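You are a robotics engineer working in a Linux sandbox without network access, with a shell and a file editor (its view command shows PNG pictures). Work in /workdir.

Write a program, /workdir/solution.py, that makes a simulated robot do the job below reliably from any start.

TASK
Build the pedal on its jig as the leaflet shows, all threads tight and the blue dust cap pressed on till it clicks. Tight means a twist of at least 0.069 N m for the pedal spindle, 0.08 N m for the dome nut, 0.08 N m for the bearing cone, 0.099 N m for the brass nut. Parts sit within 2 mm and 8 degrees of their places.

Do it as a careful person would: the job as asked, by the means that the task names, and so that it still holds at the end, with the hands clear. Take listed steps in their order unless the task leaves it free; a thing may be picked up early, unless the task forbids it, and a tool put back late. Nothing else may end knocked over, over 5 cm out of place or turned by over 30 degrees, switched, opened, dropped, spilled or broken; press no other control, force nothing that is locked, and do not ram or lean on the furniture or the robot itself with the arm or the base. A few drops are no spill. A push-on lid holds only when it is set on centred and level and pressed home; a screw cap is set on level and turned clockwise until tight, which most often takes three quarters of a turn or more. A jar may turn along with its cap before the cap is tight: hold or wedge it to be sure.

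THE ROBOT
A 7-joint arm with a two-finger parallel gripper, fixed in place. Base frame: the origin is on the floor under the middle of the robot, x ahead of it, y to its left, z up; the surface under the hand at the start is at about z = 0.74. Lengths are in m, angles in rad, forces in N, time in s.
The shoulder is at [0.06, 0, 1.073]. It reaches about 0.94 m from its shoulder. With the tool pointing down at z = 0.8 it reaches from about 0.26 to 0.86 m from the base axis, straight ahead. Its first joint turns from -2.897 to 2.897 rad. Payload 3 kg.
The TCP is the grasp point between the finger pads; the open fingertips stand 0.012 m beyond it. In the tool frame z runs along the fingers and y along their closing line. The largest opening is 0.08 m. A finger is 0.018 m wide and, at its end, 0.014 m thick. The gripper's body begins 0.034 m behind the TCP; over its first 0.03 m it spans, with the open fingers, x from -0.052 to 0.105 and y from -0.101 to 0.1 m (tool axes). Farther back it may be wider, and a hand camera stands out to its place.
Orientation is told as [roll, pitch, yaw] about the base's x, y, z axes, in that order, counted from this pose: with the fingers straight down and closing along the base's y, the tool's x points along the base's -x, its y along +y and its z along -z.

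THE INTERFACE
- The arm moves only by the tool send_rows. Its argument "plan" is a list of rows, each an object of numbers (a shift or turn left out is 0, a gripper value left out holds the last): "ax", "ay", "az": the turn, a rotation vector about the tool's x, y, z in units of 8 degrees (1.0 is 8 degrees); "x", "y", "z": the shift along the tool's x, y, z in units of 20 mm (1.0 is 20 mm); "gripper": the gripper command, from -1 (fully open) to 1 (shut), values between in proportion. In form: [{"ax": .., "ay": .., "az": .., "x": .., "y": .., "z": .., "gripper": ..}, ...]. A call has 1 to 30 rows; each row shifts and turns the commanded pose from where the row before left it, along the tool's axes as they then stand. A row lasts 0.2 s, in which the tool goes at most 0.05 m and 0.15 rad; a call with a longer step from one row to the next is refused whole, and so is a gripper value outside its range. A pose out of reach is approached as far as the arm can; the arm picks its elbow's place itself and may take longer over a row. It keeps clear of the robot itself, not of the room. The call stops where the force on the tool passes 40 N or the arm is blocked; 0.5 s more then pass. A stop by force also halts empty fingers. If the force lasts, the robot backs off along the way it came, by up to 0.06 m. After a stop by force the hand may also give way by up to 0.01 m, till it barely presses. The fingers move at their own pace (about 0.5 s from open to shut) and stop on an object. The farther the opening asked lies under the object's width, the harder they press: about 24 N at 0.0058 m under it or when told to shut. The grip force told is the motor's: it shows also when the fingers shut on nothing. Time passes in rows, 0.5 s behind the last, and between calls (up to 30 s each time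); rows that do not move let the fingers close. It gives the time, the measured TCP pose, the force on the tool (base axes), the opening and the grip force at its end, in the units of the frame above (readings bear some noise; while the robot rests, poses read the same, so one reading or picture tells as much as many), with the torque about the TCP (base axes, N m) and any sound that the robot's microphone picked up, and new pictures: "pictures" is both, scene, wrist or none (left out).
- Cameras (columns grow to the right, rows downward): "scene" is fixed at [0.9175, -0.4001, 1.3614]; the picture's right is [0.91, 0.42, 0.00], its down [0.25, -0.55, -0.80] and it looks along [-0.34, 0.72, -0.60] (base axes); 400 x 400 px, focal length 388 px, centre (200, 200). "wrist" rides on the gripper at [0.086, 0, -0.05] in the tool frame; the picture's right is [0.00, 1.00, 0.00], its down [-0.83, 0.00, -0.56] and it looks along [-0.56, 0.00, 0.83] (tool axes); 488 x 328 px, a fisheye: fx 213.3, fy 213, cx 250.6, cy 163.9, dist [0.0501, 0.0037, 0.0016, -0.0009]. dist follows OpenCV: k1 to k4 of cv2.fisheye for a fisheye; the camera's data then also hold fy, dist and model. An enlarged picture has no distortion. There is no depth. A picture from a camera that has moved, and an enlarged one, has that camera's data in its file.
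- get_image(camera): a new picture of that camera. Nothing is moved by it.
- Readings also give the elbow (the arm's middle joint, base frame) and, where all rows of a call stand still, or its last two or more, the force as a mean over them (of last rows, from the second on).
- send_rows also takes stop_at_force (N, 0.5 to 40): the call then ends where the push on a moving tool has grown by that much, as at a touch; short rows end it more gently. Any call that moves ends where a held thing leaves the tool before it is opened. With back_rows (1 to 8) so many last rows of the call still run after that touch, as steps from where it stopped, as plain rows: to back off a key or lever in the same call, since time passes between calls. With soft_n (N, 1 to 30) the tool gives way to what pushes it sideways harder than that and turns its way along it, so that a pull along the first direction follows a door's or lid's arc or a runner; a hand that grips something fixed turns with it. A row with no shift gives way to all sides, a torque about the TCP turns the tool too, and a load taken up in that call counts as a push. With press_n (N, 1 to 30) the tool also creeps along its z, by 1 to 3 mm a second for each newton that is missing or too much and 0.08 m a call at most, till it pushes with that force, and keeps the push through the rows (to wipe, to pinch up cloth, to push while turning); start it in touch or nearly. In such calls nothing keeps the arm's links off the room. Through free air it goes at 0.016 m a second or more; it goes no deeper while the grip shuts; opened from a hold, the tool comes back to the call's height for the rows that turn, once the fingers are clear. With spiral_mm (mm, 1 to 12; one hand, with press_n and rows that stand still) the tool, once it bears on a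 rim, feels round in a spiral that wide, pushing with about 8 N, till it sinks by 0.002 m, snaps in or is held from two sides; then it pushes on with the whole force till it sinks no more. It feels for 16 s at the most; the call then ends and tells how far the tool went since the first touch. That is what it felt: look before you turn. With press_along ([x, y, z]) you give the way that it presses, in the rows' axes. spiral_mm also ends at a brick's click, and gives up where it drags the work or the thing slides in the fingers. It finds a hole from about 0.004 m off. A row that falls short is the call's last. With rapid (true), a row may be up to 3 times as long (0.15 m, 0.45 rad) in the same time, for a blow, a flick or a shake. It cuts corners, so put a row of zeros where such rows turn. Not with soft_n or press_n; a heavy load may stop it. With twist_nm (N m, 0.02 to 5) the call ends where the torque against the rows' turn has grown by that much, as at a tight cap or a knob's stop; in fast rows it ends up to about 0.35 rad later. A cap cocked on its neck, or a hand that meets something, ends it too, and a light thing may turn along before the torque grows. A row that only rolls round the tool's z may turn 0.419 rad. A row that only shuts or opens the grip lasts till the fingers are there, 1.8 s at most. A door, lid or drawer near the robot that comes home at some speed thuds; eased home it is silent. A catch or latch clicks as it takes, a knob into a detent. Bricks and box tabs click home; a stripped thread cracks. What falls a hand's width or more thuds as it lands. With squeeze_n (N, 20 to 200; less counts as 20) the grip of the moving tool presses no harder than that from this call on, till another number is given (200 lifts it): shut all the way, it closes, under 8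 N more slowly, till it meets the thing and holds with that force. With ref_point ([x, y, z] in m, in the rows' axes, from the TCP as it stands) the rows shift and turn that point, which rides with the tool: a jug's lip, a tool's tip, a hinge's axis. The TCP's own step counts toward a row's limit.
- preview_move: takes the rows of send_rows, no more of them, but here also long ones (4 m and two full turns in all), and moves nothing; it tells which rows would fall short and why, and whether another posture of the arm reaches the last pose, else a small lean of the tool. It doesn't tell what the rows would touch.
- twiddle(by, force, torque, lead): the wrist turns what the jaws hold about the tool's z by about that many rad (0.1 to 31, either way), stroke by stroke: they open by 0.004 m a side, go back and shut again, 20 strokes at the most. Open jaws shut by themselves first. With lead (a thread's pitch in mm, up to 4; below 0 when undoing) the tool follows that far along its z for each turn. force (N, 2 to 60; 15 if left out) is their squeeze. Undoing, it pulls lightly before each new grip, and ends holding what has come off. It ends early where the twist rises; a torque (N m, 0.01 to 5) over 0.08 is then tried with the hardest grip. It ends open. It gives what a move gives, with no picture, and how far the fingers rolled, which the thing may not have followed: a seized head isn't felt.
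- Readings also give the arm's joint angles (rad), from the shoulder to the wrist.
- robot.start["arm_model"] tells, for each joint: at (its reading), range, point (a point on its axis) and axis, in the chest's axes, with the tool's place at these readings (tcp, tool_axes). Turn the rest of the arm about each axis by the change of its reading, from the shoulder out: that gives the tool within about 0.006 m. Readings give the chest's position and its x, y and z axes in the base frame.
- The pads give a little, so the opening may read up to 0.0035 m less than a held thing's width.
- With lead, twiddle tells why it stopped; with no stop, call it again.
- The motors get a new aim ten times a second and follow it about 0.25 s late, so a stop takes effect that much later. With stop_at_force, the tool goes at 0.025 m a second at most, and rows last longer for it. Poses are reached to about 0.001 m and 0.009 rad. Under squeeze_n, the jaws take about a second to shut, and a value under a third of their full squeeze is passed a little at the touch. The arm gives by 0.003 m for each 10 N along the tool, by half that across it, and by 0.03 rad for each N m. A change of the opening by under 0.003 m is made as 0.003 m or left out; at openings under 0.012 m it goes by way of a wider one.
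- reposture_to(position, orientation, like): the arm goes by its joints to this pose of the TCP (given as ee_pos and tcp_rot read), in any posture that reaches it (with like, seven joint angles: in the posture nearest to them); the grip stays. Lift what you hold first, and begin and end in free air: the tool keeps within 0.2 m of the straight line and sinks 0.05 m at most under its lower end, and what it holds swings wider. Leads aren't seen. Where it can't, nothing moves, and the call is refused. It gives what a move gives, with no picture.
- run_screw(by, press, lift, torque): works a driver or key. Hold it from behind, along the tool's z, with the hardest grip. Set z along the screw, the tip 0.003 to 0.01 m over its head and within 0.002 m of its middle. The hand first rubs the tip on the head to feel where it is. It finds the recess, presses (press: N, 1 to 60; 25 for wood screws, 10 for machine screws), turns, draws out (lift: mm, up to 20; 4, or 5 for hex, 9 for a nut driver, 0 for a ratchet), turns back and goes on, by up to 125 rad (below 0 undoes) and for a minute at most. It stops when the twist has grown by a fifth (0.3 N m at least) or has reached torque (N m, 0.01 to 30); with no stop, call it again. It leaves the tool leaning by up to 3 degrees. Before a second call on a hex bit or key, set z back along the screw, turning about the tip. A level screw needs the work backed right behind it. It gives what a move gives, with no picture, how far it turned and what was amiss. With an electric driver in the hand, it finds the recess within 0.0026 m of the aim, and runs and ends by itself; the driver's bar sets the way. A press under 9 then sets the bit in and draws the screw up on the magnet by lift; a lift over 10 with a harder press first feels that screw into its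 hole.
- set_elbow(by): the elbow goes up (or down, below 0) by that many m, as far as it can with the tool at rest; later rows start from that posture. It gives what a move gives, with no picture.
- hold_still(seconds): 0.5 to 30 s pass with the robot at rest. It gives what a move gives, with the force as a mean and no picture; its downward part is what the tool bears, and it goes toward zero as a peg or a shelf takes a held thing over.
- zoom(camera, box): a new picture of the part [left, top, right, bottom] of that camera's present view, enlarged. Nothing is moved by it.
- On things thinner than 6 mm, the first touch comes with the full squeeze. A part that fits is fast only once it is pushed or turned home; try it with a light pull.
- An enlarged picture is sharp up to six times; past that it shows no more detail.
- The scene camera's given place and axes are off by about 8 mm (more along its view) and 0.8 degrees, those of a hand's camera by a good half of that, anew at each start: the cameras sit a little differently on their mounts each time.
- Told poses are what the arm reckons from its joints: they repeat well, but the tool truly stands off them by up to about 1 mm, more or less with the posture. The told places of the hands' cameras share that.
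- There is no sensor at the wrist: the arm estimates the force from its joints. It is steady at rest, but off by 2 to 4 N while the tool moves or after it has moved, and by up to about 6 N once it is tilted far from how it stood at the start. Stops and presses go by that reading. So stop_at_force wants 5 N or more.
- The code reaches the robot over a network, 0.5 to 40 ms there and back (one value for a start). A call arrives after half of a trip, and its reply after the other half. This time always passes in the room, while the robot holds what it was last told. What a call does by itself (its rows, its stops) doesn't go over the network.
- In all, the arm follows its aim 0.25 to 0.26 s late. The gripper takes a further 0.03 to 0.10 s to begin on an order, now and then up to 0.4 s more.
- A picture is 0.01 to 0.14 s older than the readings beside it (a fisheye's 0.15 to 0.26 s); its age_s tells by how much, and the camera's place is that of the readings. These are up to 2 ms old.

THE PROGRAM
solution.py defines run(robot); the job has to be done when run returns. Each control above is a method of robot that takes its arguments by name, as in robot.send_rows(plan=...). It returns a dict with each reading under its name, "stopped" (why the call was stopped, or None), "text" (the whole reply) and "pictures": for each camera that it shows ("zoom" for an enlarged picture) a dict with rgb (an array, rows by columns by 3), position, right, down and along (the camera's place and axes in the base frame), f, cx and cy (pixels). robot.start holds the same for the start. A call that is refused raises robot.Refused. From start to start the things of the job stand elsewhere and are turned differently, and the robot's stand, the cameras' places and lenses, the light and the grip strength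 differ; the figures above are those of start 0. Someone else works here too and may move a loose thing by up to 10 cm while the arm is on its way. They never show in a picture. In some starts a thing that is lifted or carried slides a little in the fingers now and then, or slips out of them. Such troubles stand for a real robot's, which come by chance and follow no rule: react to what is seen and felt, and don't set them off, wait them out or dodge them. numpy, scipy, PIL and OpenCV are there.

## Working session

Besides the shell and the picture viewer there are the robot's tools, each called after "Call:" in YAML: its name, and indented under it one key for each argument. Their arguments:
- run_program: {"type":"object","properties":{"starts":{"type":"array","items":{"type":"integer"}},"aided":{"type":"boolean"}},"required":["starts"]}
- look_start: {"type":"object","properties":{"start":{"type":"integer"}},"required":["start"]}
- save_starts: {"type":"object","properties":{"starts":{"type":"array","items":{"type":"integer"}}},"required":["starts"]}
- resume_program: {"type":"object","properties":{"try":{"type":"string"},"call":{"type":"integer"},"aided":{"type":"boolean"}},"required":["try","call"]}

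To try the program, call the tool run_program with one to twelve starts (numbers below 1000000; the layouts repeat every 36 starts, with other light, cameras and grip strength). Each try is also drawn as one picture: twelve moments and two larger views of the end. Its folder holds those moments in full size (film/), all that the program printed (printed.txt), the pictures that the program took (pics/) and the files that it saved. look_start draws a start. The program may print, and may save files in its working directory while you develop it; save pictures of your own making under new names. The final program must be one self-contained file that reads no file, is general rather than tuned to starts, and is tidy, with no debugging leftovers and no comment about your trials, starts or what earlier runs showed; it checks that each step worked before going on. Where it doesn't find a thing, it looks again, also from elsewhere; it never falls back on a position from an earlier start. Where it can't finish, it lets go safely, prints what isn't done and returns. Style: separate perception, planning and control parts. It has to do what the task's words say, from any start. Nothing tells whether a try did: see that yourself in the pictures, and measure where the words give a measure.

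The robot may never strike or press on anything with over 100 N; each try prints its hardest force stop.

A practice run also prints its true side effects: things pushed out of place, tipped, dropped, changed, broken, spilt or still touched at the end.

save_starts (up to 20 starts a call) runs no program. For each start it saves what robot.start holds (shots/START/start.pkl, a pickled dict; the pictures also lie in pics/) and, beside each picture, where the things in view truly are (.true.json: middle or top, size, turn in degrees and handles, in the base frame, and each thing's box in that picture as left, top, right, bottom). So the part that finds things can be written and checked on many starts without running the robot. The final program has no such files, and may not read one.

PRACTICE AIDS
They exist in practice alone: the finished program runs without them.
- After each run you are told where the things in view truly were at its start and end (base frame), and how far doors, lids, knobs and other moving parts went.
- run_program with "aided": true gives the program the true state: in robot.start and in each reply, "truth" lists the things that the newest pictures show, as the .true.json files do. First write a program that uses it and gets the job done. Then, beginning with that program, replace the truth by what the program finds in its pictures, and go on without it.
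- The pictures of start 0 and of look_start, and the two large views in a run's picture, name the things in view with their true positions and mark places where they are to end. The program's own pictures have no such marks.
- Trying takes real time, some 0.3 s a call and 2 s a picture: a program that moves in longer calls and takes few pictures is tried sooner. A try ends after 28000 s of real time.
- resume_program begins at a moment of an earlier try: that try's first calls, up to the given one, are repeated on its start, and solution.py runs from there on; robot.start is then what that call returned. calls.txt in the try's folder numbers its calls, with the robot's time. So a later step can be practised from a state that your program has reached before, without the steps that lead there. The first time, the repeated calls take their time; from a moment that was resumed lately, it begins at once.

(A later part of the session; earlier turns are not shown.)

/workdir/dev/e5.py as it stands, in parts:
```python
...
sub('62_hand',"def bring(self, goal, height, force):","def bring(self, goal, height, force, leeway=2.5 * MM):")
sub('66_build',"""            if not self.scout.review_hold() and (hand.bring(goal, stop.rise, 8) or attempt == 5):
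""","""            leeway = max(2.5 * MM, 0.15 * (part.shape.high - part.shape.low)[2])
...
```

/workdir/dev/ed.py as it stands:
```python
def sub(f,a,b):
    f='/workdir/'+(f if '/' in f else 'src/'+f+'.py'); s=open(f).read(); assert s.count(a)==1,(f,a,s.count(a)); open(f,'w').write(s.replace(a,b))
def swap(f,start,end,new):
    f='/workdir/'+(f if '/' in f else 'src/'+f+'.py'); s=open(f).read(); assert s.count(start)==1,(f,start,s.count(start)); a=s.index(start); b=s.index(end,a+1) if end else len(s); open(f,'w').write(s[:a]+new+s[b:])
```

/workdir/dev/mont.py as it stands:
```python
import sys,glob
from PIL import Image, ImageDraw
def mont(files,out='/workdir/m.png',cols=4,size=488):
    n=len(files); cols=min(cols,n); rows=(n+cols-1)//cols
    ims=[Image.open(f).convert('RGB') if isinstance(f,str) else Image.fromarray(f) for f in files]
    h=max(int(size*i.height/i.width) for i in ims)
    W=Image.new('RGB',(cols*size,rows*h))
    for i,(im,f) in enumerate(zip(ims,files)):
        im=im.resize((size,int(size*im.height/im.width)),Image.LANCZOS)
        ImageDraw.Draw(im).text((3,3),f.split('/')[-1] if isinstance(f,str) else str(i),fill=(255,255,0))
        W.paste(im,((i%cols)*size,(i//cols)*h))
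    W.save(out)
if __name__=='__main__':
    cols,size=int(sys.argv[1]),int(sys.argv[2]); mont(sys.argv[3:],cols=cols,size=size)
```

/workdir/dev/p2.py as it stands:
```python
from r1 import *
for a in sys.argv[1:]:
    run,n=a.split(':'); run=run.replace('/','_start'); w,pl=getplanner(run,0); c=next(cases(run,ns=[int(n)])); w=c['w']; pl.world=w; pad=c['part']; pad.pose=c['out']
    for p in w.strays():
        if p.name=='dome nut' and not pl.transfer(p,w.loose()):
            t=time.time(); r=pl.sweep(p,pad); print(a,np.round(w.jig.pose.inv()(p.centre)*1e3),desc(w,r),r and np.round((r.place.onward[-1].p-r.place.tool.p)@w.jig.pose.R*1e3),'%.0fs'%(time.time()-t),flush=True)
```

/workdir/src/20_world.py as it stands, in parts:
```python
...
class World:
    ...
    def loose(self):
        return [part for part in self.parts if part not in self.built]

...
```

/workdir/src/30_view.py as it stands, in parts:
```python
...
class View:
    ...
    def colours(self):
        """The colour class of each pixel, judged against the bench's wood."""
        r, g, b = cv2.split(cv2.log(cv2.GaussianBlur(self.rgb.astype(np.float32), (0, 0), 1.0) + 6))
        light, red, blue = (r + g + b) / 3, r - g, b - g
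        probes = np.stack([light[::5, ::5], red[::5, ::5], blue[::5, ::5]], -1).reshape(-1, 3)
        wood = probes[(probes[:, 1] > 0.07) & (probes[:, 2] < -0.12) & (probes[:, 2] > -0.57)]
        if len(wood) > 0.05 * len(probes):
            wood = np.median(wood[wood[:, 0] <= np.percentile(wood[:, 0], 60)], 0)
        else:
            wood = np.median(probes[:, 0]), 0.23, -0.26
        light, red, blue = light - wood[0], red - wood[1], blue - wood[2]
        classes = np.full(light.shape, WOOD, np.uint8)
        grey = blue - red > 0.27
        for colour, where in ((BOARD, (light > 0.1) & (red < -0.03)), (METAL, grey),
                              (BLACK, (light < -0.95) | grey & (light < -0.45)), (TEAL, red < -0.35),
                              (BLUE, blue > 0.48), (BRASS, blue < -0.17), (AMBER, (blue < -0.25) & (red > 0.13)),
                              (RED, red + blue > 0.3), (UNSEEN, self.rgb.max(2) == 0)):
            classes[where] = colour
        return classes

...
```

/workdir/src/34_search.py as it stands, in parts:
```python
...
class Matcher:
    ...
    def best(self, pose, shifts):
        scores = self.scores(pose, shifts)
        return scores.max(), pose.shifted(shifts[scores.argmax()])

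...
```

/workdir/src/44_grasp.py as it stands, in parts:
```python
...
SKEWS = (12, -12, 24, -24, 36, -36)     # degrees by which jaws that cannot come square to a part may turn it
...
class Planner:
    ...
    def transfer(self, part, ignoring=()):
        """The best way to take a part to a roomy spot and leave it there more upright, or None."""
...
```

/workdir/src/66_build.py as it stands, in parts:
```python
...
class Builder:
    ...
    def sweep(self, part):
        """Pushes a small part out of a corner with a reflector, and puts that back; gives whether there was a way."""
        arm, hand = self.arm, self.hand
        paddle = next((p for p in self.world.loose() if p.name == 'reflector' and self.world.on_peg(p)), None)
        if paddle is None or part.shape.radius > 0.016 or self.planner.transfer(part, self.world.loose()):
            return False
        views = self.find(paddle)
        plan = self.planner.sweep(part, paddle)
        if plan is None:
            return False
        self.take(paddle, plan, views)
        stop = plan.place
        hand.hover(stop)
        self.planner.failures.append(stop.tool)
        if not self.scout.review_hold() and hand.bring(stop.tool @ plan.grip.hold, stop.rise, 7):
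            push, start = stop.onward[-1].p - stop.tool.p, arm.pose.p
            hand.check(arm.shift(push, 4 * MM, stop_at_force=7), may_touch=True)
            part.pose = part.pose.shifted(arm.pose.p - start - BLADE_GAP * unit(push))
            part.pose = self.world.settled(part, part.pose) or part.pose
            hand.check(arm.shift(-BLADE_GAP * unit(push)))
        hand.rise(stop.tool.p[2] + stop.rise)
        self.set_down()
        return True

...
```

View /workdir/m.png

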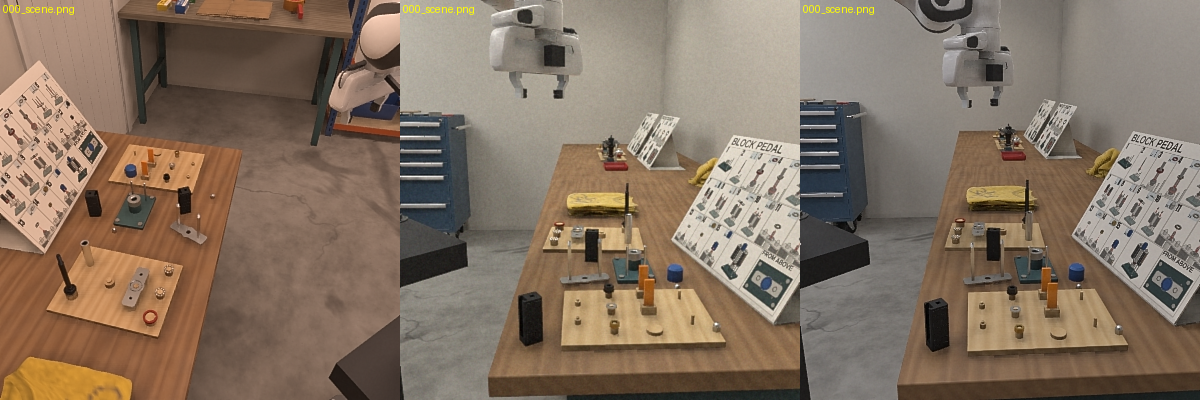

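```bash
cd /workdir && cat src/44_grasp.py
```

```text
@dataclass(eq=False)
class Grip:
    """One way in which the jaws can hold a kind of part."""

    hold: Pose          # the part in the tool's frame
    contact: np.ndarray     # the point of the part that lies between the pads
    width: float
    cost: float = 0


@dataclass
class Stop:
    """A place where the jaws open or shut, reached by a straight way down."""

    tool: Pose
    rise: float         # length of the way down
    opening: float
    joints: np.ndarray
    cost: float
    onward: list        # poses through which the tool goes on from there


@dataclass
class Plan:
    pose: Pose          # the part's pose as the grip takes it
    grip: Grip
    pick: Stop
    place: Stop

    @property
    def cost(self):
        return self.grip.cost + self.pick.cost + self.place.cost


# Points of the pad (tool's x and z, mm) that can take the contact, and what each costs.
PADS = ((0, 4, 0), (0, 8, 0.3), (4.5, 8.5, 0.9), (-4.5, 8.5, 0.9), (5, 9.3, 2), (-5, 9.3, 2), (0, 10.5, 3),
        (5.5, 10.3, 4), (-5.5, 10.3, 4))
# Gap between each open finger and the part, margin to other things, and what each costs.
ROOMS = ((5 * MM, 3.5 * MM, 0), (3 * MM, 1.6 * MM, 0.9), (4 * MM, 0.8 * MM, 2), (1.8 * MM, 0.8 * MM, 3))
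EASY, HARD, UTMOST = 6, 18, 40  # costs of plans that are taken at once, after a detour, and if nothing else helps
HOVER = 22          # mm over its mate at which a part is looked at; it may have slid down in the jaws
BLADE_GAP = 2.5 * MM    # between a part and the blade that comes down behind it
SKEWS = (12, -12, 24, -24, 36, -36)     # degrees by which jaws that cannot come square to a part may turn it
QUARTERS = (0.25, 0.5, 0.75, 1)


@functools.cache
def grips(kind):
    found = []
    ranked = [*enumerate(kind.pinches), *enumerate(kind.makeshifts, 6)]
    for i, (line, width, points) in ranked:
        down = X if line[2] else -Z
        base = np.column_stack([np.cross(line, down), line, down])
        for j, point in enumerate(np.array(points) * MM):
            sides = (0, 180) if line[2] or point[:2].any() else (0,)
            for lean, side in itertools.product(range(-180, 180, 5), sides):
                R = base @ rot(lean * DEG * Y) @ rot(side * DEG * Z)
                for x, z, cost in PADS:
                    hold = Pose(point - R @ [x * MM, 0, z * MM], R).inv()
                    found.append(Grip(hold, point, width * MM, 1.5 * i + 0.5 * j + cost))
    return found


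def lean_of(tool):
    return math.acos(np.clip(-tool.R[2, 2], -1, 1))


def wrist_cost(joints):
    """Prefers postures with the last joint near the middle of its range and the arm at ease."""
    return 0.08 * (joints[6] + 0.785) ** 2 + 0.15 * joints[2] ** 2 + strain(joints)


def shaft(tool):
    """Poses on the straight way down to one."""
    return [tool.shifted(height * MM * Z) for height in (0, 7, 15, 30, 50, 80, 120)]


def cheapest_stop(stops):
    return min(filter(None, stops), key=lambda stop: stop.cost, default=None)


class Planner:
    """Finds grips that suit both the place where a part lies and the place where it is to go."""

    def __init__(self, world, kinematics, caution=0.0):
        self.world, self.kinematics = world, kinematics
        self.caution = caution  # room that the hand's body wants wherever it takes a part
        self.failures = []      # tool poses at which something went wrong

    def space(self, without=()):
        return Space(self.world, self.kinematics, self.world.bodies(without))

    def doubt(self, tool):
        """The cost of going where something went wrong before."""
        return sum(4 for failed in self.failures if np.dot(tool.gap(failed), (50, 3)) < 1)

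    def fitting(self, part, step, limit=HARD, ignoring=()):
        """The best way to take a part straight to its step, or None."""
        space = self.space([part, *ignoring])
        return self.cheapest(space, part, lambda grip: self.lean_cost(grip, step.lean),
                             lambda grip: self.install(space, part, grip, step), limit)

    def transfer(self, part, ignoring=()):
        """The best way to take a part to a roomy spot and leave it there more upright, or None."""
        space = self.space([part, *ignoring])
        spots = self.spots(part, space)
        best = functools.partial(self.cheapest, space, part, lambda grip: self.landing(grip, part.kind)[0],
                                 lambda grip: next(self.set_downs(space, part, grip, spots), None), 60)
        plan = best() or best(SKEWS)
        if plan and (plan.place.tool @ plan.grip.hold).tilt > 45 * DEG:
            least = math.inf
            for stop in itertools.islice(self.set_downs(space, part, plan.grip, spots), 30):
                pose = stop.tool @ plan.grip.hold
                cost = self.prospect(space, part, self.world.settled(part, pose) or pose)
                if cost + stop.cost < least:
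                    plan.place, least = stop, cost + stop.cost
                if cost < 1:
                    break
        return plan

    def prospect(self, space, part, pose, depth=15):
        """How much dearer than in the open it will be to turn the part up from that pose."""
        def ending(grip):
            return self.lean_cost(grip) if part.kind.slender else self.landing(grip, part.kind)[0]

        alone = Space(self.world, self.kinematics, [(part.shape, pose)])
        options = sorted(((cost + ending(grip), seen_as, grip)
                          for cost, seen_as, grip in self.candidates(part.kind, pose)), key=rating)
        options = list(itertools.islice((option for option in options if self.clasps(alone, *option[1:])), depth))
        feasible = (cost - options[0][0] for cost, seen_as, grip in options if self.pick(space, alone, seen_as, grip))
        return HARD if self.world.covered(part, pose) else next(feasible, HARD)

    def obstacle(self, part, step=None):
        """Another loose part without which this one could be moved, or fitted with ease; or None."""
        world = self.world
        near = world.seat(step).p if step else part.centre
        others = world.strays() if step else [other for other in world.loose() if other.pose and not other.kind.slender]
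        others = [other for other in others if other is not part and np.linalg.norm((other.centre - near)[:2]) < 0.16]
        for other in sorted(others, key=lambda other: (world.on_peg(other), np.linalg.norm(other.centre - near))):
            if self.fitting(part, step, EASY, [other]) if step else self.transfer(part, [other]):
                return other
        return None

    def awkward(self):
        """Rehearses the steps to come. Gives the stray parts that would be hard to take or in the way."""
        world = copy.copy(self.world)
        world.parts = [part if part in world.built else copy.copy(part) for part in world.parts]
        world.built = list(world.built)
        real, found = dict(zip(world.parts, self.world.parts)), []
        rehearsal = Planner(world, self.kinematics, caution=9 * MM)
        for step in STEPS[len(world.built):]:
            part = world.part_for(step)
            if part in world.strays() and not rehearsal.fitting(part, step, EASY):
                found.append(rehearsal.obstacle(part, step) or part)
                found[-1].pose = None
            part.pose = world.seat(step)
            world.built.append(part)
        return [real[part] for part in found]

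    def cheapest(self, space, part, least_cost, place, limit, skews=(0,)):
        """The best plan that costs less than the limit. `place` gives the stop where a grip ends."""
        if self.world.covered(part, part.pose):
            return None
        alone = Space(self.world, self.kinematics, [(part.shape, part.pose)])
        place, best, patience = functools.cache(place), None, 20
        options = [(cost + least_cost(grip) + abs(skew) / 4, pose, grip, skew)
                   for cost, pose, grip in self.candidates(part.kind, part.pose) for skew in skews]
        for bound, pose, grip, skew in sorted(options, key=rating):
            if bound > limit or patience == 0:
                break
            pick = self.pick(space, alone, pose, grip, skew)
            if pick and place(grip):
                plan, patience = Plan(pose, grip, pick, place(grip)), patience - 1
                if plan.cost < limit:
                    best, limit = plan, plan.cost
        return best

    def candidates(self, kind, pose):
        """Grips of a part in that pose that keep the hand above the table, with their least costs."""
        if not kind.period:
            toward = pose.R[2] if 10 * DEG < pose.tilt < 170 * DEG else self.world.jig.pose.R[:, 0] @ pose.R
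            pose = pose @ Pose(R=rot(heading(toward) * Z))
        options = grips(kind)
        tools = [grip.hold.inv() for grip in options]
        Rs, ps = np.array([tool.R for tool in tools]), np.array([tool.p for tool in tools])
        outline = np.vstack([HAND.hull, FINGERS[1].hull, FINGERS[-1].hull])
        found = []
        for twin in kind.twins:
            seen_as = pose @ twin
            ups = seen_as.R[2] @ Rs
            lean, slant = np.arccos(np.clip(-ups[:, 2], -1, 1)), np.arcsin(np.clip(np.abs(ups[:, 1]), 0, 1))
            low = (ups @ outline.T).min(1) + seen_as(ps)[:, 2]
            for i in np.flatnonzero((lean < 66 * DEG) & (slant < 32 * DEG) & (low > self.world.level + 0.4 * MM)):
                found.append((options[i].cost + self.pick_cost(lean[i], slant[i]), seen_as, options[i]))
        return found

    @staticmethod
    def pick_cost(lean, slant):
        return (lean / (30 * DEG)) ** 2 + lean / (60 * DEG) + (slant / (15 * DEG)) ** 2

    @staticmethod
    def lean_cost(grip, lean=0):
        """The cost of a grip that holds the part upright with the hand at another lean (degrees) than that one."""
        off = abs(lean_of(grip.hold) / DEG - lean)
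        return (off / 25) ** 2 + off / 30 + 0.4 * (off > 1) if off < (11 if lean else 96) else math.inf

    @staticmethod
    def room(space, tools, width):
        """The best opening with which the hand fits at all the poses, and its cost; or None."""
        def fitting(gap, margin, cost):
            opening = width and min(max(width + 2 * gap, 0.0125), 0.08)
            return all(space.hand_fits(tool, opening, margin) for tool in tools) and (opening, cost)

        tightest = fitting(*ROOMS[-1])
        return next(filter(None, itertools.starmap(fitting, ROOMS[:-1])), tightest) if tightest else None

    @staticmethod
    def shade(space, tool, points):
        """The share of the points that other things hide from the hand's camera."""
        return np.mean(hidden_from((tool @ CAMERA_MOUNT).p, points, space.bodies))

    def stop(self, space, tool, rise, width, cost, onward=()):
        """The stop at a tool pose, if the hand and the arm can get down to it."""
        room = self.kinematics.within_reach(tool) and self.room(space, shaft(tool) + list(onward), width)
        if not room:
            return None
        top = tool.shifted(rise * Z)
        joints = space.posture(top)
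        postures = joints is not None and self.kinematics.follow(joints, between(top, tool, 0.05, 1) + list(onward))
        if not postures or not space.arm_fits(postures[-1]) or space.traps(top, joints):
            return None
        cost += room[1] + max(self.doubt(tool), self.doubt(top)) + max(map(wrist_cost, [joints, postures[-1]]))
        return Stop(tool, rise, room[0], joints, cost, onward)

    @staticmethod
    def clasps(alone, pose, grip):
        """Whether the hand can have that grip without meeting the part elsewhere, or the floor."""
        return alone.hand_fits(pose @ grip.hold.inv(), grip.width + 1.4 * MM, 0.4 * MM)

    def pick(self, space, alone, pose, grip, skew=0):
        """The stop for taking a part. With a skew, the jaws turn the part by so many degrees as they shut."""
        taken, (shape, _) = pose.turned(skew * DEG * Z, pose(grip.contact)), alone.bodies[0]
        tool, width = taken @ grip.hold.inv(), min(grip.width + 0.8 * MM * abs(skew), 0.076)
        if not (self.kinematics.within_reach(tool) and space.hand_fits(tool, width + 3.6 * MM, 0.8 * MM)
                and self.clasps(alone, pose, grip)):
            return None
        if skew and (space.touches(shape, taken.shifted(2 * MM * Z), 0) or not alone.hand_fits(tool, width)):
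            return None
        if self.caution and space.touches(HAND, tool, self.caution, 0):
            return None
        rise = max(pose(shape.hull)[:, 2].max() - tool.p[2] + 0.022, 0.02)
        cost = self.pick_cost(lean_of(tool), math.asin(abs(tool.R[2, 1]))) + abs(skew) / 4
        stop = self.stop(space, tool, rise, width, cost)
        way_up = (tool.shifted(share * rise * Z) for share in QUARTERS[:3])
        if stop is None or not all(alone.hand_fits(higher, stop.opening) for higher in way_up):
            return None
        stop.cost += 3 * self.shade(space, tool.shifted(rise * Z), pose(shape.core[:12]))
        return stop

    def install(self, space, part, grip, step):
        """The best stop at which the hand can let a part go onto the pedal."""
        world = self.world
        depth = step.release - (step.deepest or step.seat)
        heights = step.release - depth * steps(depth, 2.5 if depth > 5 else 1)
        seats = [world.seat(step, height) for height in heights]
        crowd = Space(world, self.kinematics, [body for body in world.bodies(world.fixed()) if body in space.bodies])
        if any(crowd.touches(part.shape, seat, 3 * MM) for seat in seats[::-3]):
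            return None
        if step.thread:
            return self.first_stroke(space, step, grip)
        found = []
        for turn in part.kind.turns[::1 if part.kind.period else 2]:
            tools = [seat @ turn @ grip.hold.inv() for seat in seats]
            for gap, margin, _ in ROOMS:
                fits = functools.partial(space.hand_fits, opening=grip.width + 2 * gap, margin=margin)
                free = list(itertools.takewhile(fits, tools))
                if free:
                    cost = 1.2 * (len(tools) - len(free)) / (len(tools) - 1) + self.lean_cost(grip, step.lean)
                    cost += 0.2 * abs(tools[0].R[:, 1] @ world.jig.pose.R[:, 0])
                    found.append((cost, free[-1], (step.entry + HOVER - heights[len(free) - 1]) * MM))
        best = None
        for cost, tool, rise in sorted(found, key=rating):
            stop = (best is None or cost < best.cost) and self.stop(space, tool, rise, grip.width, cost)
            if stop:
                stop.cost += self.shade(space, tool, seats[-1](part.shape.core[:12]))
                best = stop if best is None or stop.cost < best.cost else best
        return best

    def first_stroke(self, space, step, grip):
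        """The stop at which a held part meets its thread, with room to give it the first turn."""
        tool = self.world.seat(step, step.thread.bites) @ grip.hold.inv()
        for extra, middles, sweep in ((0, (0, 180), SWEEP), (1, (90, 270), SWEEP), (2, (45, 135, 225, 315), SWEEP),
                                      (EASY, range(0, 360, 30), SWEEP / 3)):
            stop = self.stroke(space, step, tool, grip.width, middles, sweep)
            if stop:
                stop.cost += extra + self.lean_cost(grip, step.lean)
                return stop
        return None

    def screwing(self, space, step):
        """The stop from which the later strokes on a thread begin, at their lowest."""
        tool = Pose(self.world.seat(step, step.thread.level(step.seat)).p, tool_axes(0))
        return self.stroke(space, step, tool, KINDS[step.part].pinches[0][1] * MM, (0, 180))

    def stroke(self, space, step, tool, width, middles, sweep=SWEEP):
        """The best stop for a stroke about the thread's axis that is centred on one of the headings."""
        axis, found = self.world.seat(step).p, []
        for middle in middles:
            start = tool.turned((self.world.jig.pose.yaw + middle * DEG + sweep / 2 - facing(tool)) * Z, axis)
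            turned = [start.turned(-share * sweep * Z, axis) for share in QUARTERS]
            found.append(self.stop(space, start, (step.entry + HOVER - step.thread.bites) * MM, width, 0, turned))
        return cheapest_stop(found)

    def pressing(self, space, step):
        """The stop at which the shut fingertips rest on top of a part that is in its seat."""
        top = self.world.seat(step).p + (KINDS[step.part].shape.high[2] + TIPS) * Z
        found = [self.stop(space, Pose(top, tool_axes(yaw * DEG)), 0.02, 0, 0) for yaw in range(0, 360, 45)]
        return cheapest_stop(found)

    @staticmethod
    @functools.cache
    def landing(grip, kind):
        """The cost, the hand's lean and the TCP's height for setting a part down as upright as can be."""
        size = kind.shape.high - kind.shape.low
        flat = size[2] < 0.1 * size[0]
        leans = (np.arange(-70, 71, 5) if flat else np.arange(-55, 56, 5)) * DEG
        ups = np.stack([-np.sin(leans), 0 * leans, -np.cos(leans)], 1)
        resting = -(ups @ grip.hold(kind.shape.hull).T).min(1)
        lowest = np.minimum((ups @ HAND.hull.T).min(1) - 3 * MM, (ups @ FINGERS[1].hull.T).min(1) - 1.2 * MM)
        drops = np.maximum(-lowest - resting, 0)
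        best = math.inf, 0, 0
        for i in np.flatnonzero(drops <= (3.5 * MM if size[2] < 0.035 else 0)):
            up = ups[i] @ grip.hold.R
            rest = kind.nearest_rest(up)
            topple, on_end = math.acos(min(1, rest @ up)) / DEG, abs(rest[2]) > 0.9
            stays = topple < (6 if on_end and size[2] > 0.035 else 72 if flat else 26)
            stays = stays and not (on_end and kind.slender)
            tilt = 1 - (abs(rest[2]) if kind.reversible else rest[2])
            cost = 100 * (not stays) + 17 * tilt + 0.15 * topple + 0.5 * drops[i] / MM + (leans[i] / (30 * DEG)) ** 2
            best = min(best, (cost, leans[i], resting[i] + drops[i]))
        return best

    def spots(self, part, space):
        """Bare places on the table within easy reach, roomiest first."""
        world, points = self.world, self.world.jig.pose(0.02 * lattice(19, 15, 0))

        def distance(others):
            return cKDTree(np.reshape(others, (-1, 3))[:, :2]).query(points[:, :2])[0]

        edge = np.array([world.edge_distance(point) for point in points])
        gap = distance(space.cloud) - part.shape.radius / 2
        tall = distance(space.cloud[space.heights > world.level + 0.04])
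        reach, from_jig = distance(self.kinematics.shoulder), distance(world.jig.pose.p)
        merit = np.minimum(gap, 0.05) + 0.5 * np.minimum(tall, 0.11) + 0.4 * np.minimum(edge, 0.09) - 0.03 * from_jig \
            - 0.4 * np.maximum(np.abs(reach - 0.57) - 0.1, 0)
        if part.shape.high[2] > 0.04:
            merit += 0.5 * np.minimum(distance([other.centre for other in world.strays() if other is not part]), 0.13)
        if part.pose is not None and part.uprightness(part.pose) > 0.9:
            merit[distance(part.centre) < 0.05] -= 0.1
        merit[(edge < 0.045) | (gap < 0.02) | (from_jig < 0.1) | (reach > 0.76)] = -np.inf
        found = []
        while len(found) < 6 and merit.max() > -np.inf:
            found.append(points[merit.argmax()])
            merit[np.linalg.norm(points - found[-1], axis=1) < 0.045] = -np.inf
        return found

    def set_downs(self, space, part, grip, spots):
        """The stops at which the hand can leave a part on the table, spot by spot, the better ones first."""
        cost, lean, height = self.landing(grip, part.kind)
        for rank, spot in enumerate(spots if cost < math.inf else []):
            found = []
            for yaw in heading(spot - self.kinematics.shoulder) + np.arange(-180, 180, 30) * DEG:
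                tool = Pose(spot + (height + 0.3 * MM) * Z, tool_axes(yaw, lean))
                tool = tool.shifted((spot - (tool @ grip.hold)(part.shape.centre)) * [1, 1, 0])
                found.append(self.stop(space, tool, 0.02, grip.width, cost + 0.3 * rank))
            yield from sorted(filter(None, found), key=lambda stop: stop.cost)

    def refuge(self, part, grip, peg):
        """A stop at which a held part goes back into the pose that it had on its peg, or else onto a bare spot."""
        space = self.space()
        stops = [self.stop(space, peg @ turn @ grip.hold.inv(), 0.04, grip.width, 0) for turn in part.kind.turns if peg]
        return cheapest_stop(stops) or next(self.set_downs(space, part, grip, self.spots(part, space)), None)

    def slides(self, space, part, means):
        """Straight slides that free a part, the cheapest first: the cost, a pose of what moves it, and the shift.

        `means` gives, for a shift, the costs and poses of the ways in which the part could be moved by that.
        """
        floor, brink, found = self.world.floor(part.centre), min(self.world.edge_distance(part.centre), 0.05), []
        for angle in np.arange(0, 360, 10) * DEG:
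            for length in np.arange(5, 75, 5) * MM:
                shift = length * along(angle)
                end = part.pose.shifted(shift)
                lifted = (end.shifted(height * MM * Z) for height in (1.5, 3.5, 5.5))
                ways = not any(space.touches(part.shape, pose, 0, -DECK) for pose in lifted) and means(shift)
                if not ways or self.world.edge_distance(part.centre + shift) < brink:
                    break
                if np.ptp(self.world.floor(end(part.shape.centre) + 4 * MM * lattice(1, 1, 0))) < MM:
                    fall = max(floor - np.percentile(self.world.floor(end(part.shape.core)), 80), 0)
                    dearer = self.prospect(space, part, end.shifted(-fall * Z), 500)
                    if dearer < HARD:
                        found += [(cost + dearer + 20 * length + 4 * (fall > MM), pose, shift) for cost, pose in ways]
                    if dearer < 3:
                        break
        return sorted(found, key=rating)

    def sweep(self, part, paddle):
        """The best way to take a reflector and push a small part with it to where the jaws can reach that."""
        space, blade, turns = self.space([part, paddle]), paddle.shape, paddle.kind.turns
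        height = self.world.floor(part.centre) + 1.5 * MM

        def blades(shift):
            way, length = unit(shift), np.linalg.norm(shift) + BLADE_GAP
            rear = ((part.pose(part.shape.hull) - part.centre) @ way).min() - BLADE_GAP - blade.high[0]
            behind = upright([*(part.centre + rear * way)[:2], height], heading(way))
            starts = [(abs(off) / 2, behind @ Pose(off * MM * Y)) for off in (0, 2, -2, 4, -4)]
            return [(cost, start) for cost, start in starts if not any(
                space.touches(blade, start.shifted(share * length * way), MM, 0) for share in steps(length, 4 * MM))]

        def push(grip, cost, start, shift):
            tool, stroke = start @ grip.hold.inv(), shift + BLADE_GAP * unit(shift)
            return self.stop(space, tool, 0.025, grip.width, cost, [tool.shifted(share * stroke) for share in QUARTERS])

        def place(grip):
            stops = (push(grip, cost, start @ turn, shift) for cost, start, shift in slides for turn in turns)
            return cheapest_stop(itertools.islice(filter(None, stops), 4))

        slides = self.slides(space, part, blades)
        return self.cheapest(self.space([paddle]), paddle, lambda grip: slides[0][0], place, UTMOST) if slides else None

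    def drag(self, part):
        """The best stop from which the shut fingertips can draw a low part along to where the jaws can reach it."""
        if np.ptp(part.pose(part.shape.hull)[:, 2]) > 0.02:
            return None
        space = self.space([part])
        presses = [(cost, tool) for cost, tool in sorted(self.presses(part), key=rating)
                   if self.kinematics.within_reach(tool) and self.room(space, shaft(tool), 0)]

        def fingers(shift):
            free = ((cost, tool) for cost, tool in presses
                    if all(space.hand_fits(tool.shifted(share * shift), 0) for share in QUARTERS[::-1]))
            return list(itertools.islice(free, 8))

        stops = (self.stop(space, tool, 0.02, 0, cost, [tool.shifted(share * shift) for share in QUARTERS])
                 for cost, tool, shift in self.slides(space, part, fingers)
                 if self.room(space, shaft(tool.shifted(shift)), 0))
        return cheapest_stop(itertools.islice(filter(None, stops), 40))

    def presses(self, part):
        """The costs and poses with which the shut fingertips rest on top of a part."""
        alone, skin = Space(self.world, self.kinematics, [(part.shape, part.pose)]), part.pose(part.shape.skin)
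        size = part.shape.high - part.shape.low
        length = part.pose.R[:, size.argmax()] * (size.max() - 8 * MM)
        for share in steps(np.linalg.norm(length), 0.015) - 0.5:
            spot = part.centre + share * length
            top = skin[np.argmax(skin[:, 2] - 0.3 * np.linalg.norm((skin - spot)[:, :2], axis=1))]
            for yaw, lean, aside in itertools.product(range(0, 360, 15), (0, 15, -15, 30, -30, -45), (0, 1, -1)):
                R = tool_axes(yaw * DEG, lean * DEG)
                tool = Pose(top - R @ [8.4 * MM * np.sign(-R[2, 0].round(3)), 0.01 * aside, TIPS], R)
                if alone.hand_fits(tool.shifted(MM * Z), 0, 0.1 * MM):
                    yield 2 * abs(share) + 2 * abs(aside) + self.pick_cost(abs(lean) * DEG, 0), tool

    def station(self, space, eye, yaw, lean=0.0):
        """A tool pose and posture with the camera at a point, or as little nearer the robot as need be."""
        R = tool_axes(yaw, lean)
        inward = unit((self.kinematics.shoulder - eye) * [1, 1, 0])
        for shift in (0, 0.03, 0.06, -0.03, 0.1, -0.06, 0.15, -0.1, 0.2, -0.15, -0.2, -0.26):
            tool = Pose(eye + shift * inward - R @ CAMERA_MOUNT.p, R)
            joints = space.posture(tool) if space.hand_fits(tool, 0.08, 12 * MM) else None
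            if joints is not None:
                return tool, joints
        return None

    def viewpoint(self, space, points, joints, other_eyes=()):
        """A tool pose and posture for a clear, near look at the points, from another side than the other eyes."""
        centre, top = points.mean(0), points[:, 2].max()
        stances, heights = ((0.01, 0), (0.06, 0), (0.06, 20), (0, -15)), (0.035, 0.07, 0.11, 0.16, 0.22)
        options = []
        for yaw, (back, lean), height in itertools.product(np.arange(0, 360, 20) * DEG, stances, heights):
            tool = Pose([*(centre - back * along(yaw))[:2], top + height], tool_axes(yaw, lean * DEG))
            sight = (tool @ CAMERA_MOUNT).p - centre
            cost = 14 * np.linalg.norm(sight) + abs(lean) / 40 + 3 * max(0, 0.6 - unit(sight)[2])
            for other_eye in other_eyes:
                apart = math.acos(np.clip(unit(sight) @ unit(other_eye - centre), -1, 1))
                cost += 5 * max(0, 0.75 - apart) + 0.3 * apart
            options.append((cost, tool))
        best = math.inf, None
        for cost, tool in sorted(options, key=rating):
            way_down = (space.hand_fits(tool.shifted(height * Z), 0.08, 10 * MM) for height in (0, 0.03, 0.06))
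            if cost < best[0] and self.kinematics.within_reach(tool) and all(way_down):
                cost += 5 * self.shade(space, tool, points) + self.doubt(tool)
                posture = space.posture(tool) if cost < best[0] else None
                if posture is not None and not space.traps(tool, posture):
                    cost += 0.15 * abs(posture - joints).max() + strain(posture)
                    best = min(best, (cost, (tool, posture)), key=rating)
        return best[1]
```

```bash
cd /workdir/dev && cat > e.py <<'EOF'
from ed import *
sub('30_view',"""(probes[:, 1] > 0.07) & (probes[:, 2] < -0.12) & (probes[:, 2] > -0.57)]""","""(probes[:, 1] > 0.08) & (probes[:, 2] < -0.15) & (probes[:, 2] > -0.57)]""")
sub('30_view',"""0.23, -0.26
""","""0.22, -0.25
""")
sub('44_grasp',"def transfer(self, part, ignoring=()):","def transfer(self, part, ignoring=(), skews=SKEWS):")
sub('44_grasp',"plan = best() or best(SKEWS)","plan = best() or best(skews)")
sub('66_build',"self.planner.transfer(part, self.world.loose()):","self.planner.transfer(part, self.world.loose(), skews=()):")
EOF
python3 e.py; grep -n "transfer" trace.py p2.py | cut -c1-200; cd ..; grep -n "DROP\|TROUBLE\|stop" runs/044_start264/log.txt | tail -30 | cut -c1-200; tail -30 runs/044_start264/log.txt | cut -c1-200; ls runs/044_start264 | tail -30 | tr '\n' ' '
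```

```text
trace.py:81:for _n in('fitting','transfer','sweep'):
p2.py:5:        if p.name=='dome nut' and not pl.transfer(p,w.loose()):
19: 190 125   * send_rows z183.6 F [0.5, -1.2, -0.1] o0.0 heard: thud | stopped in row 5: the held thing left the tool; the commanded pose is now the measured one
20: 191 126 TROUBLE the dome nut slipped out of the jaws o0.0 F20.5
27: 233 159   * send_rows z25.2 F [-0.5, -0.1, -1.2] o26.9 stopped in row 5: TOUCH
29: 234 160 TROUBLE the jaws missed the dome nut o26.9 F0.0
69: 485 284   * twiddle z135.0 F [-1.7, -2.1, 0.8] o10.8 stopped: the force on the tool passed its limit at 40 N (the readings are from after the stop); the commanded  | fingers rolled: 0.0 | strokes:
72: 527 290   * twiddle z135.3 F [-0.5, 0.0, 0.2] o18.7 fingers rolled: 0.401 | strokes: 2 | stopped: the twist at the wrist rose to the torque asked for
165: 946 554 TROUBLE the reflector has moved o13.7 F0.1
188:1034 611 INDUCED DROP (1.2 -1.2 191.3 y-0.2 t179.7)
189:1034 611 TROUBLE the cup plate slipped out of the jaws o0.0 F22.2
200:1154 722 TROUBLE the cup plate was not found o79.4 F0.0
209:1221 789 TROUBLE the cup plate was not found o79.4 F0.0
218:1285 854 TROUBLE the cup plate was not found o79.4 F0.0
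227:1351 919 TROUBLE the cup plate was not found o79.4 F0.0
236:1418 984 TROUBLE the cup plate was not found o79.4 F0.1
245:1487 1051 TROUBLE the cup plate was not found o79.4 F0.1
254:1556 1116 TROUBLE the cup plate was not found o79.4 F0.1
1351 919  look #110 cup plate s0.09 flat (-173.0 -81.9 23.8 y4.3 t0.0) moved 1.7 2.0s
1351 919 TROUBLE the cup plate was not found o79.4 F0.0
1353 920 == STEP 9 cup plate real 2663 cpu 322
1360 926  line #111 cup plate s0.19 (-3.0 -2.2 137.1 y-0.3 t11.9) exp 137.0 1.1s
1365 929  line #112 cup plate s0.22 (-0.6 -0.3 137.0 y0.2 t0.0) exp 137.0 1.7s
1378 952 survey #113 4.8s cup plate None; cap (58.1 97.7 -1.6 y44.8 t1.7); dome nut (-325.0 -78.9 -1.9 y-112.8 t15.6); dome nut (-326.3 -18.0 -4.0 y165.3 t13.3)
1397 975 survey #114 8.2s cup plate None
1409 978  look #115 cup plate s0.16 flat (-163.2 -77.1 10.0 y4.0 t0.0) moved 17.0 0.5s
1413 981  look #116 cup plate s0.11 flat (-162.5 -76.8 9.4 y3.8 t0.0) moved 18.0 1.2s
1418 984  look #117 cup plate s0.11 flat (-162.2 -76.7 9.1 y3.6 t0.0) moved 18.3 2.0s
1418 984 TROUBLE the cup plate was not found o79.4 F0.1
1421 985 == STEP 9 cup plate real 2794 cpu 346
1428 991  line #118 cup plate s0.19 (-0.3 0.4 137.0 y0.3 t0.0) exp 137.0 1.1s
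1433 994  line #119 cup plate s0.23 (-0.6 0.2 137.0 y-0.3 t0.0) exp 137.0 1.7s
1445 1017 survey #120 4.6s cup plate None; cap (58.1 98.2 -1.4 y44.8 t1.9); dome nut (-322.5 -79.2 0.4 y-117.3 t12.8); dome nut (-322.5 -19.2 -0.4 y154.6 t8.1)
1463 1040 survey #121 8.5s cup plate None
1476 1043  look #122 cup plate s0.07 flat (-173.2 -81.0 24.4 y4.4 t0.0) moved 1.4 0.7s
1480 1046  look #123 cup plate s0.07 flat (-173.1 -80.8 24.0 y5.6 t0.0) moved 1.4 1.3s
1487 1051  look #124 cup plate s0.07 flat (-177.8 -80.4 10.4 y22.9 t0.0) moved 15.3 2.3s
1487 1051 TROUBLE the cup plate was not found o79.4 F0.1
1490 1052 == STEP 9 cup plate real 2944 cpu 372
1499 1058  line #125 cup plate s0.22 (-1.4 -0.2 137.0 y0.3 t0.0) exp 137.0 1.2s
1507 1061  line #126 cup plate s0.22 (-0.7 -0.3 137.0 y0.2 t0.0) exp 137.0 1.8s
1518 1084 survey #127 4.1s cup plate None; cap (58.6 97.3 -1.2 y44.8 t1.6); dome nut (-323.4 -78.5 -1.7 y-120.6 t9.2); dome nut (-322.9 -19.9 -0.2 y157.7 t12.3)
1537 1107 survey #128 7.2s cup plate None
1548 1110  look #129 cup plate s0.09 flat (-173.2 -82.2 24.2 y4.4 t0.0) moved 1.6 0.6s
1552 1113  look #130 cup plate s0.09 flat (-173.0 -82.4 24.1 y4.4 t0.0) moved 1.6 1.2s
1556 1116  look #131 cup plate s0.12 flat (-150.4 -65.2 9.8 y13.8 t0.0) moved 30.4 2.0s
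1556 1116 TROUBLE the cup plate was not found o79.4 F0.1
1565 1118 END real 3081 cpu 395 rss 442
o115_look_cup_plate.jpg o116_look_cup_plate.jpg o117_look_cup_plate.jpg o118_line_cup_plate.jpg o119_line_cup_plate.jpg o120_survey.jpg o121_survey.jpg o122_look_cup_plate.jpg o123_look_cup_plate.jpg o124_look_cup_plate.jpg o125_line_cup_plate.jpg o126_line_cup_plate.jpg o127_survey.jpg o128_survey.jpg o129_look_cup_plate.jpg o130_look_cup_plate.jpg o131_look_cup_plate.jpg pics printed.txt s0.pkl s1.pkl s2.pkl s3.pkl s4.pkl s5.pkl s6.pkl s7.pkl s8.pkl s9.pkl solution.py 
```

```bash
cd /workdir; R=runs/044_start264; python3 dev/mont.py 3 500 $R/o129_look_cup_plate.jpg $R/o131_look_cup_plate.jpg $(ls $R/film/* | tail -1); ls $R/film;  sed -n '/INDUCED/,$p' runs/044_start267/log.txt | cut -c1-190 | head -60
```

```text
00_0s.png
01_31s.png
02_126s.png
03_179s.png
04_271s.png
05_386s.png
06_484s.png
07_677s.png
08_939s.png
09_1161s.png
10_1360s.png
11_1565s.png
 708 398 INDUCED DROP (43.3 0.2 219.9 y-90.4 t179.8)
 708 398 TROUBLE the reflector slipped out of the jaws o0.0 F24.6
 709 399 == STEP 7 reflector real 1363 cpu 93
 716 405  seat #0 s0.72 (43.7 0.7 137.0 y0.4 t0.0) was (43.7 0.4 137.0 y0.0 t0.0)
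 716 405  line #51 reflector s0.18 (44.4 0.7 77.0 y0.0 t1.1) exp 77.0 0.5s
 730 409  seat #0 s0.71 (43.7 0.5 137.0 y0.2 t0.0) was (43.7 0.7 137.0 y0.4 t0.0)
 730 409  line #52 reflector s0.19 (43.3 0.0 77.0 y-4.4 t0.2) exp 77.0 0.9s
 751 432 survey #53 2.8s cap (0.1 -180.1 -1.5 y45.0 t0.1); reflector (75.7 -27.6 10.3 y-114.1 t89.5); dome nut (314.6 -114.8 -1.2 y74.9 t4.9); dome nut (-340.5 -180.7 -0.3 y-162.6 t1.9)
 764 435  look #54 reflector s0.89 flat (30.0 8.2 11.5 y128.3 t89.4) moved 1.3 0.4s
 764 435  plan fitting reflector NONE 0.0s
 767 438  look #55 reflector s0.92 flat (29.9 8.1 11.6 y131.1 t89.4) moved 0.1 0.4s
 767 438  plan transfer reflector NONE 0.0s
 767 438  plan transfer reflector NONE 0.0s
 767 438  plan drag reflector ('c17.9', '(72.5 -35.2 28.6 y-165.0 t150.0)', '(96.6 -41.7 28.6 y-165.0 t150.0)') 18.3s
 798 445  align 5 [ 0.7 -0.  -1. ] 0.3deg
 819 453  look #56 reflector s0.73 FREE (42.0 4.4 18.8 y-23.8 t105.5) moved 14.8 0.4s
 823 456  look #57 reflector s0.69 FREE (41.0 5.1 18.7 y-10.1 t105.4) moved 15.6 0.8s
 830 459  look #58 reflector s0.71 FREE (40.2 5.5 18.3 y-1.4 t105.3) moved 16.1 1.6s
 830 459  plan transfer reflector NONE 0.0s
 830 459  plan transfer reflector NONE 0.0s
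 830 459  plan transfer reflector NONE 0.0s
 830 459  plan drag reflector None 0.0s
 830 459  plan fitting reflector NONE 0.0s
 836 462  look #59 reflector s0.78 FREE (39.2 8.6 16.2 y-2.8 t106.7) moved 4.8 0.5s
 842 465  look #60 reflector s0.64 FREE (39.7 5.6 17.7 y2.8 t105.2) moved 0.8 0.6s
 842 465  plan fitting reflector NONE 0.0s
 845 468  look #61 reflector s0.78 FREE (41.0 5.2 18.4 y-5.0 t104.4) moved 1.7 0.4s
 851 471  look #62 reflector s0.54 FREE (40.5 5.2 18.4 y-6.9 t106.0) moved 0.9 0.9s
 851 471  plan transfer reflector NONE 0.0s
 851 471  plan transfer reflector NONE 0.0s
 851 471  plan transfer reflector NONE 0.0s
 851 471  plan drag reflector None 0.0s
 851 471  plan fitting reflector NONE 0.0s
 856 474  look #63 reflector s0.52 FREE (83.1 -23.1 10.8 y-13.1 t84.5) moved 6.5 0.4s
 861 477  look #64 reflector s0.67 FREE (41.1 5.6 19.2 y-26.5 t105.6) moved 1.2 0.9s
 861 477  plan fitting reflector NONE 0.0s
 867 480  look #65 reflector s0.82 FREE (39.7 5.0 17.8 y-8.5 t106.0) moved 2.5 0.4s
 872 483  look #66 reflector s0.76 FREE (40.2 5.3 18.3 y-8.9 t105.4) moved 1.1 0.9s
 872 483  plan transfer reflector NONE 0.0s
 872 483  plan transfer reflector NONE 0.0s
 872 483  plan transfer reflector NONE 0.0s
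 872 483  plan drag reflector None 0.0s
 872 483  plan fitting reflector NONE 0.0s
 877 486  look #67 reflector s0.78 FREE (40.7 5.0 18.4 y-5.2 t104.5) moved 0.9 0.4s
 883 489  look #68 reflector s0.70 FREE (40.5 5.4 19.0 y-27.2 t105.3) moved 0.8 0.6s
 883 489  plan fitting reflector NONE 0.0s
 889 492  look #69 reflector s0.64 FREE (40.6 5.4 19.4 y-23.1 t103.4) moved 1.6 0.4s
 895 495  look #70 reflector s0.55 FREE (39.5 5.3 18.7 y-33.7 t105.4) moved 1.0 0.5s
 895 495  plan transfer reflector NONE 0.0s
 895 495  plan transfer reflector NONE 0.0s
 895 495  plan transfer reflector NONE 0.0s
 895 495  plan drag reflector None 2.6s
 895 495  plan fitting reflector NONE 0.0s
 895 495 TROUBLE there is no way to take the reflector o79.9 F0.0
 899 496 == STEP 7 reflector real 1701 cpu 156
 901 499  look #71 reflector s0.61 FREE (37.5 9.4 14.2 y-78.8 t106.5) moved 7.0 0.3s
 906 502  look #72 reflector s0.55 FREE (39.3 5.5 18.5 y-35.1 t105.3) moved 0.4 0.6s
 906 502  plan fitting reflector NONE 0.0s
 910 505  look #73 reflector s0.75 FREE (42.2 4.4 19.0 y-9.2 t106.0) moved 3.0 0.4s
 917 508  look #74 reflector s0.71 FREE (40.8 5.6 19.0 y-27.1 t105.4) moved 1.5 0.6s
```

View /workdir/runs/044_start264/o127_survey.jpg

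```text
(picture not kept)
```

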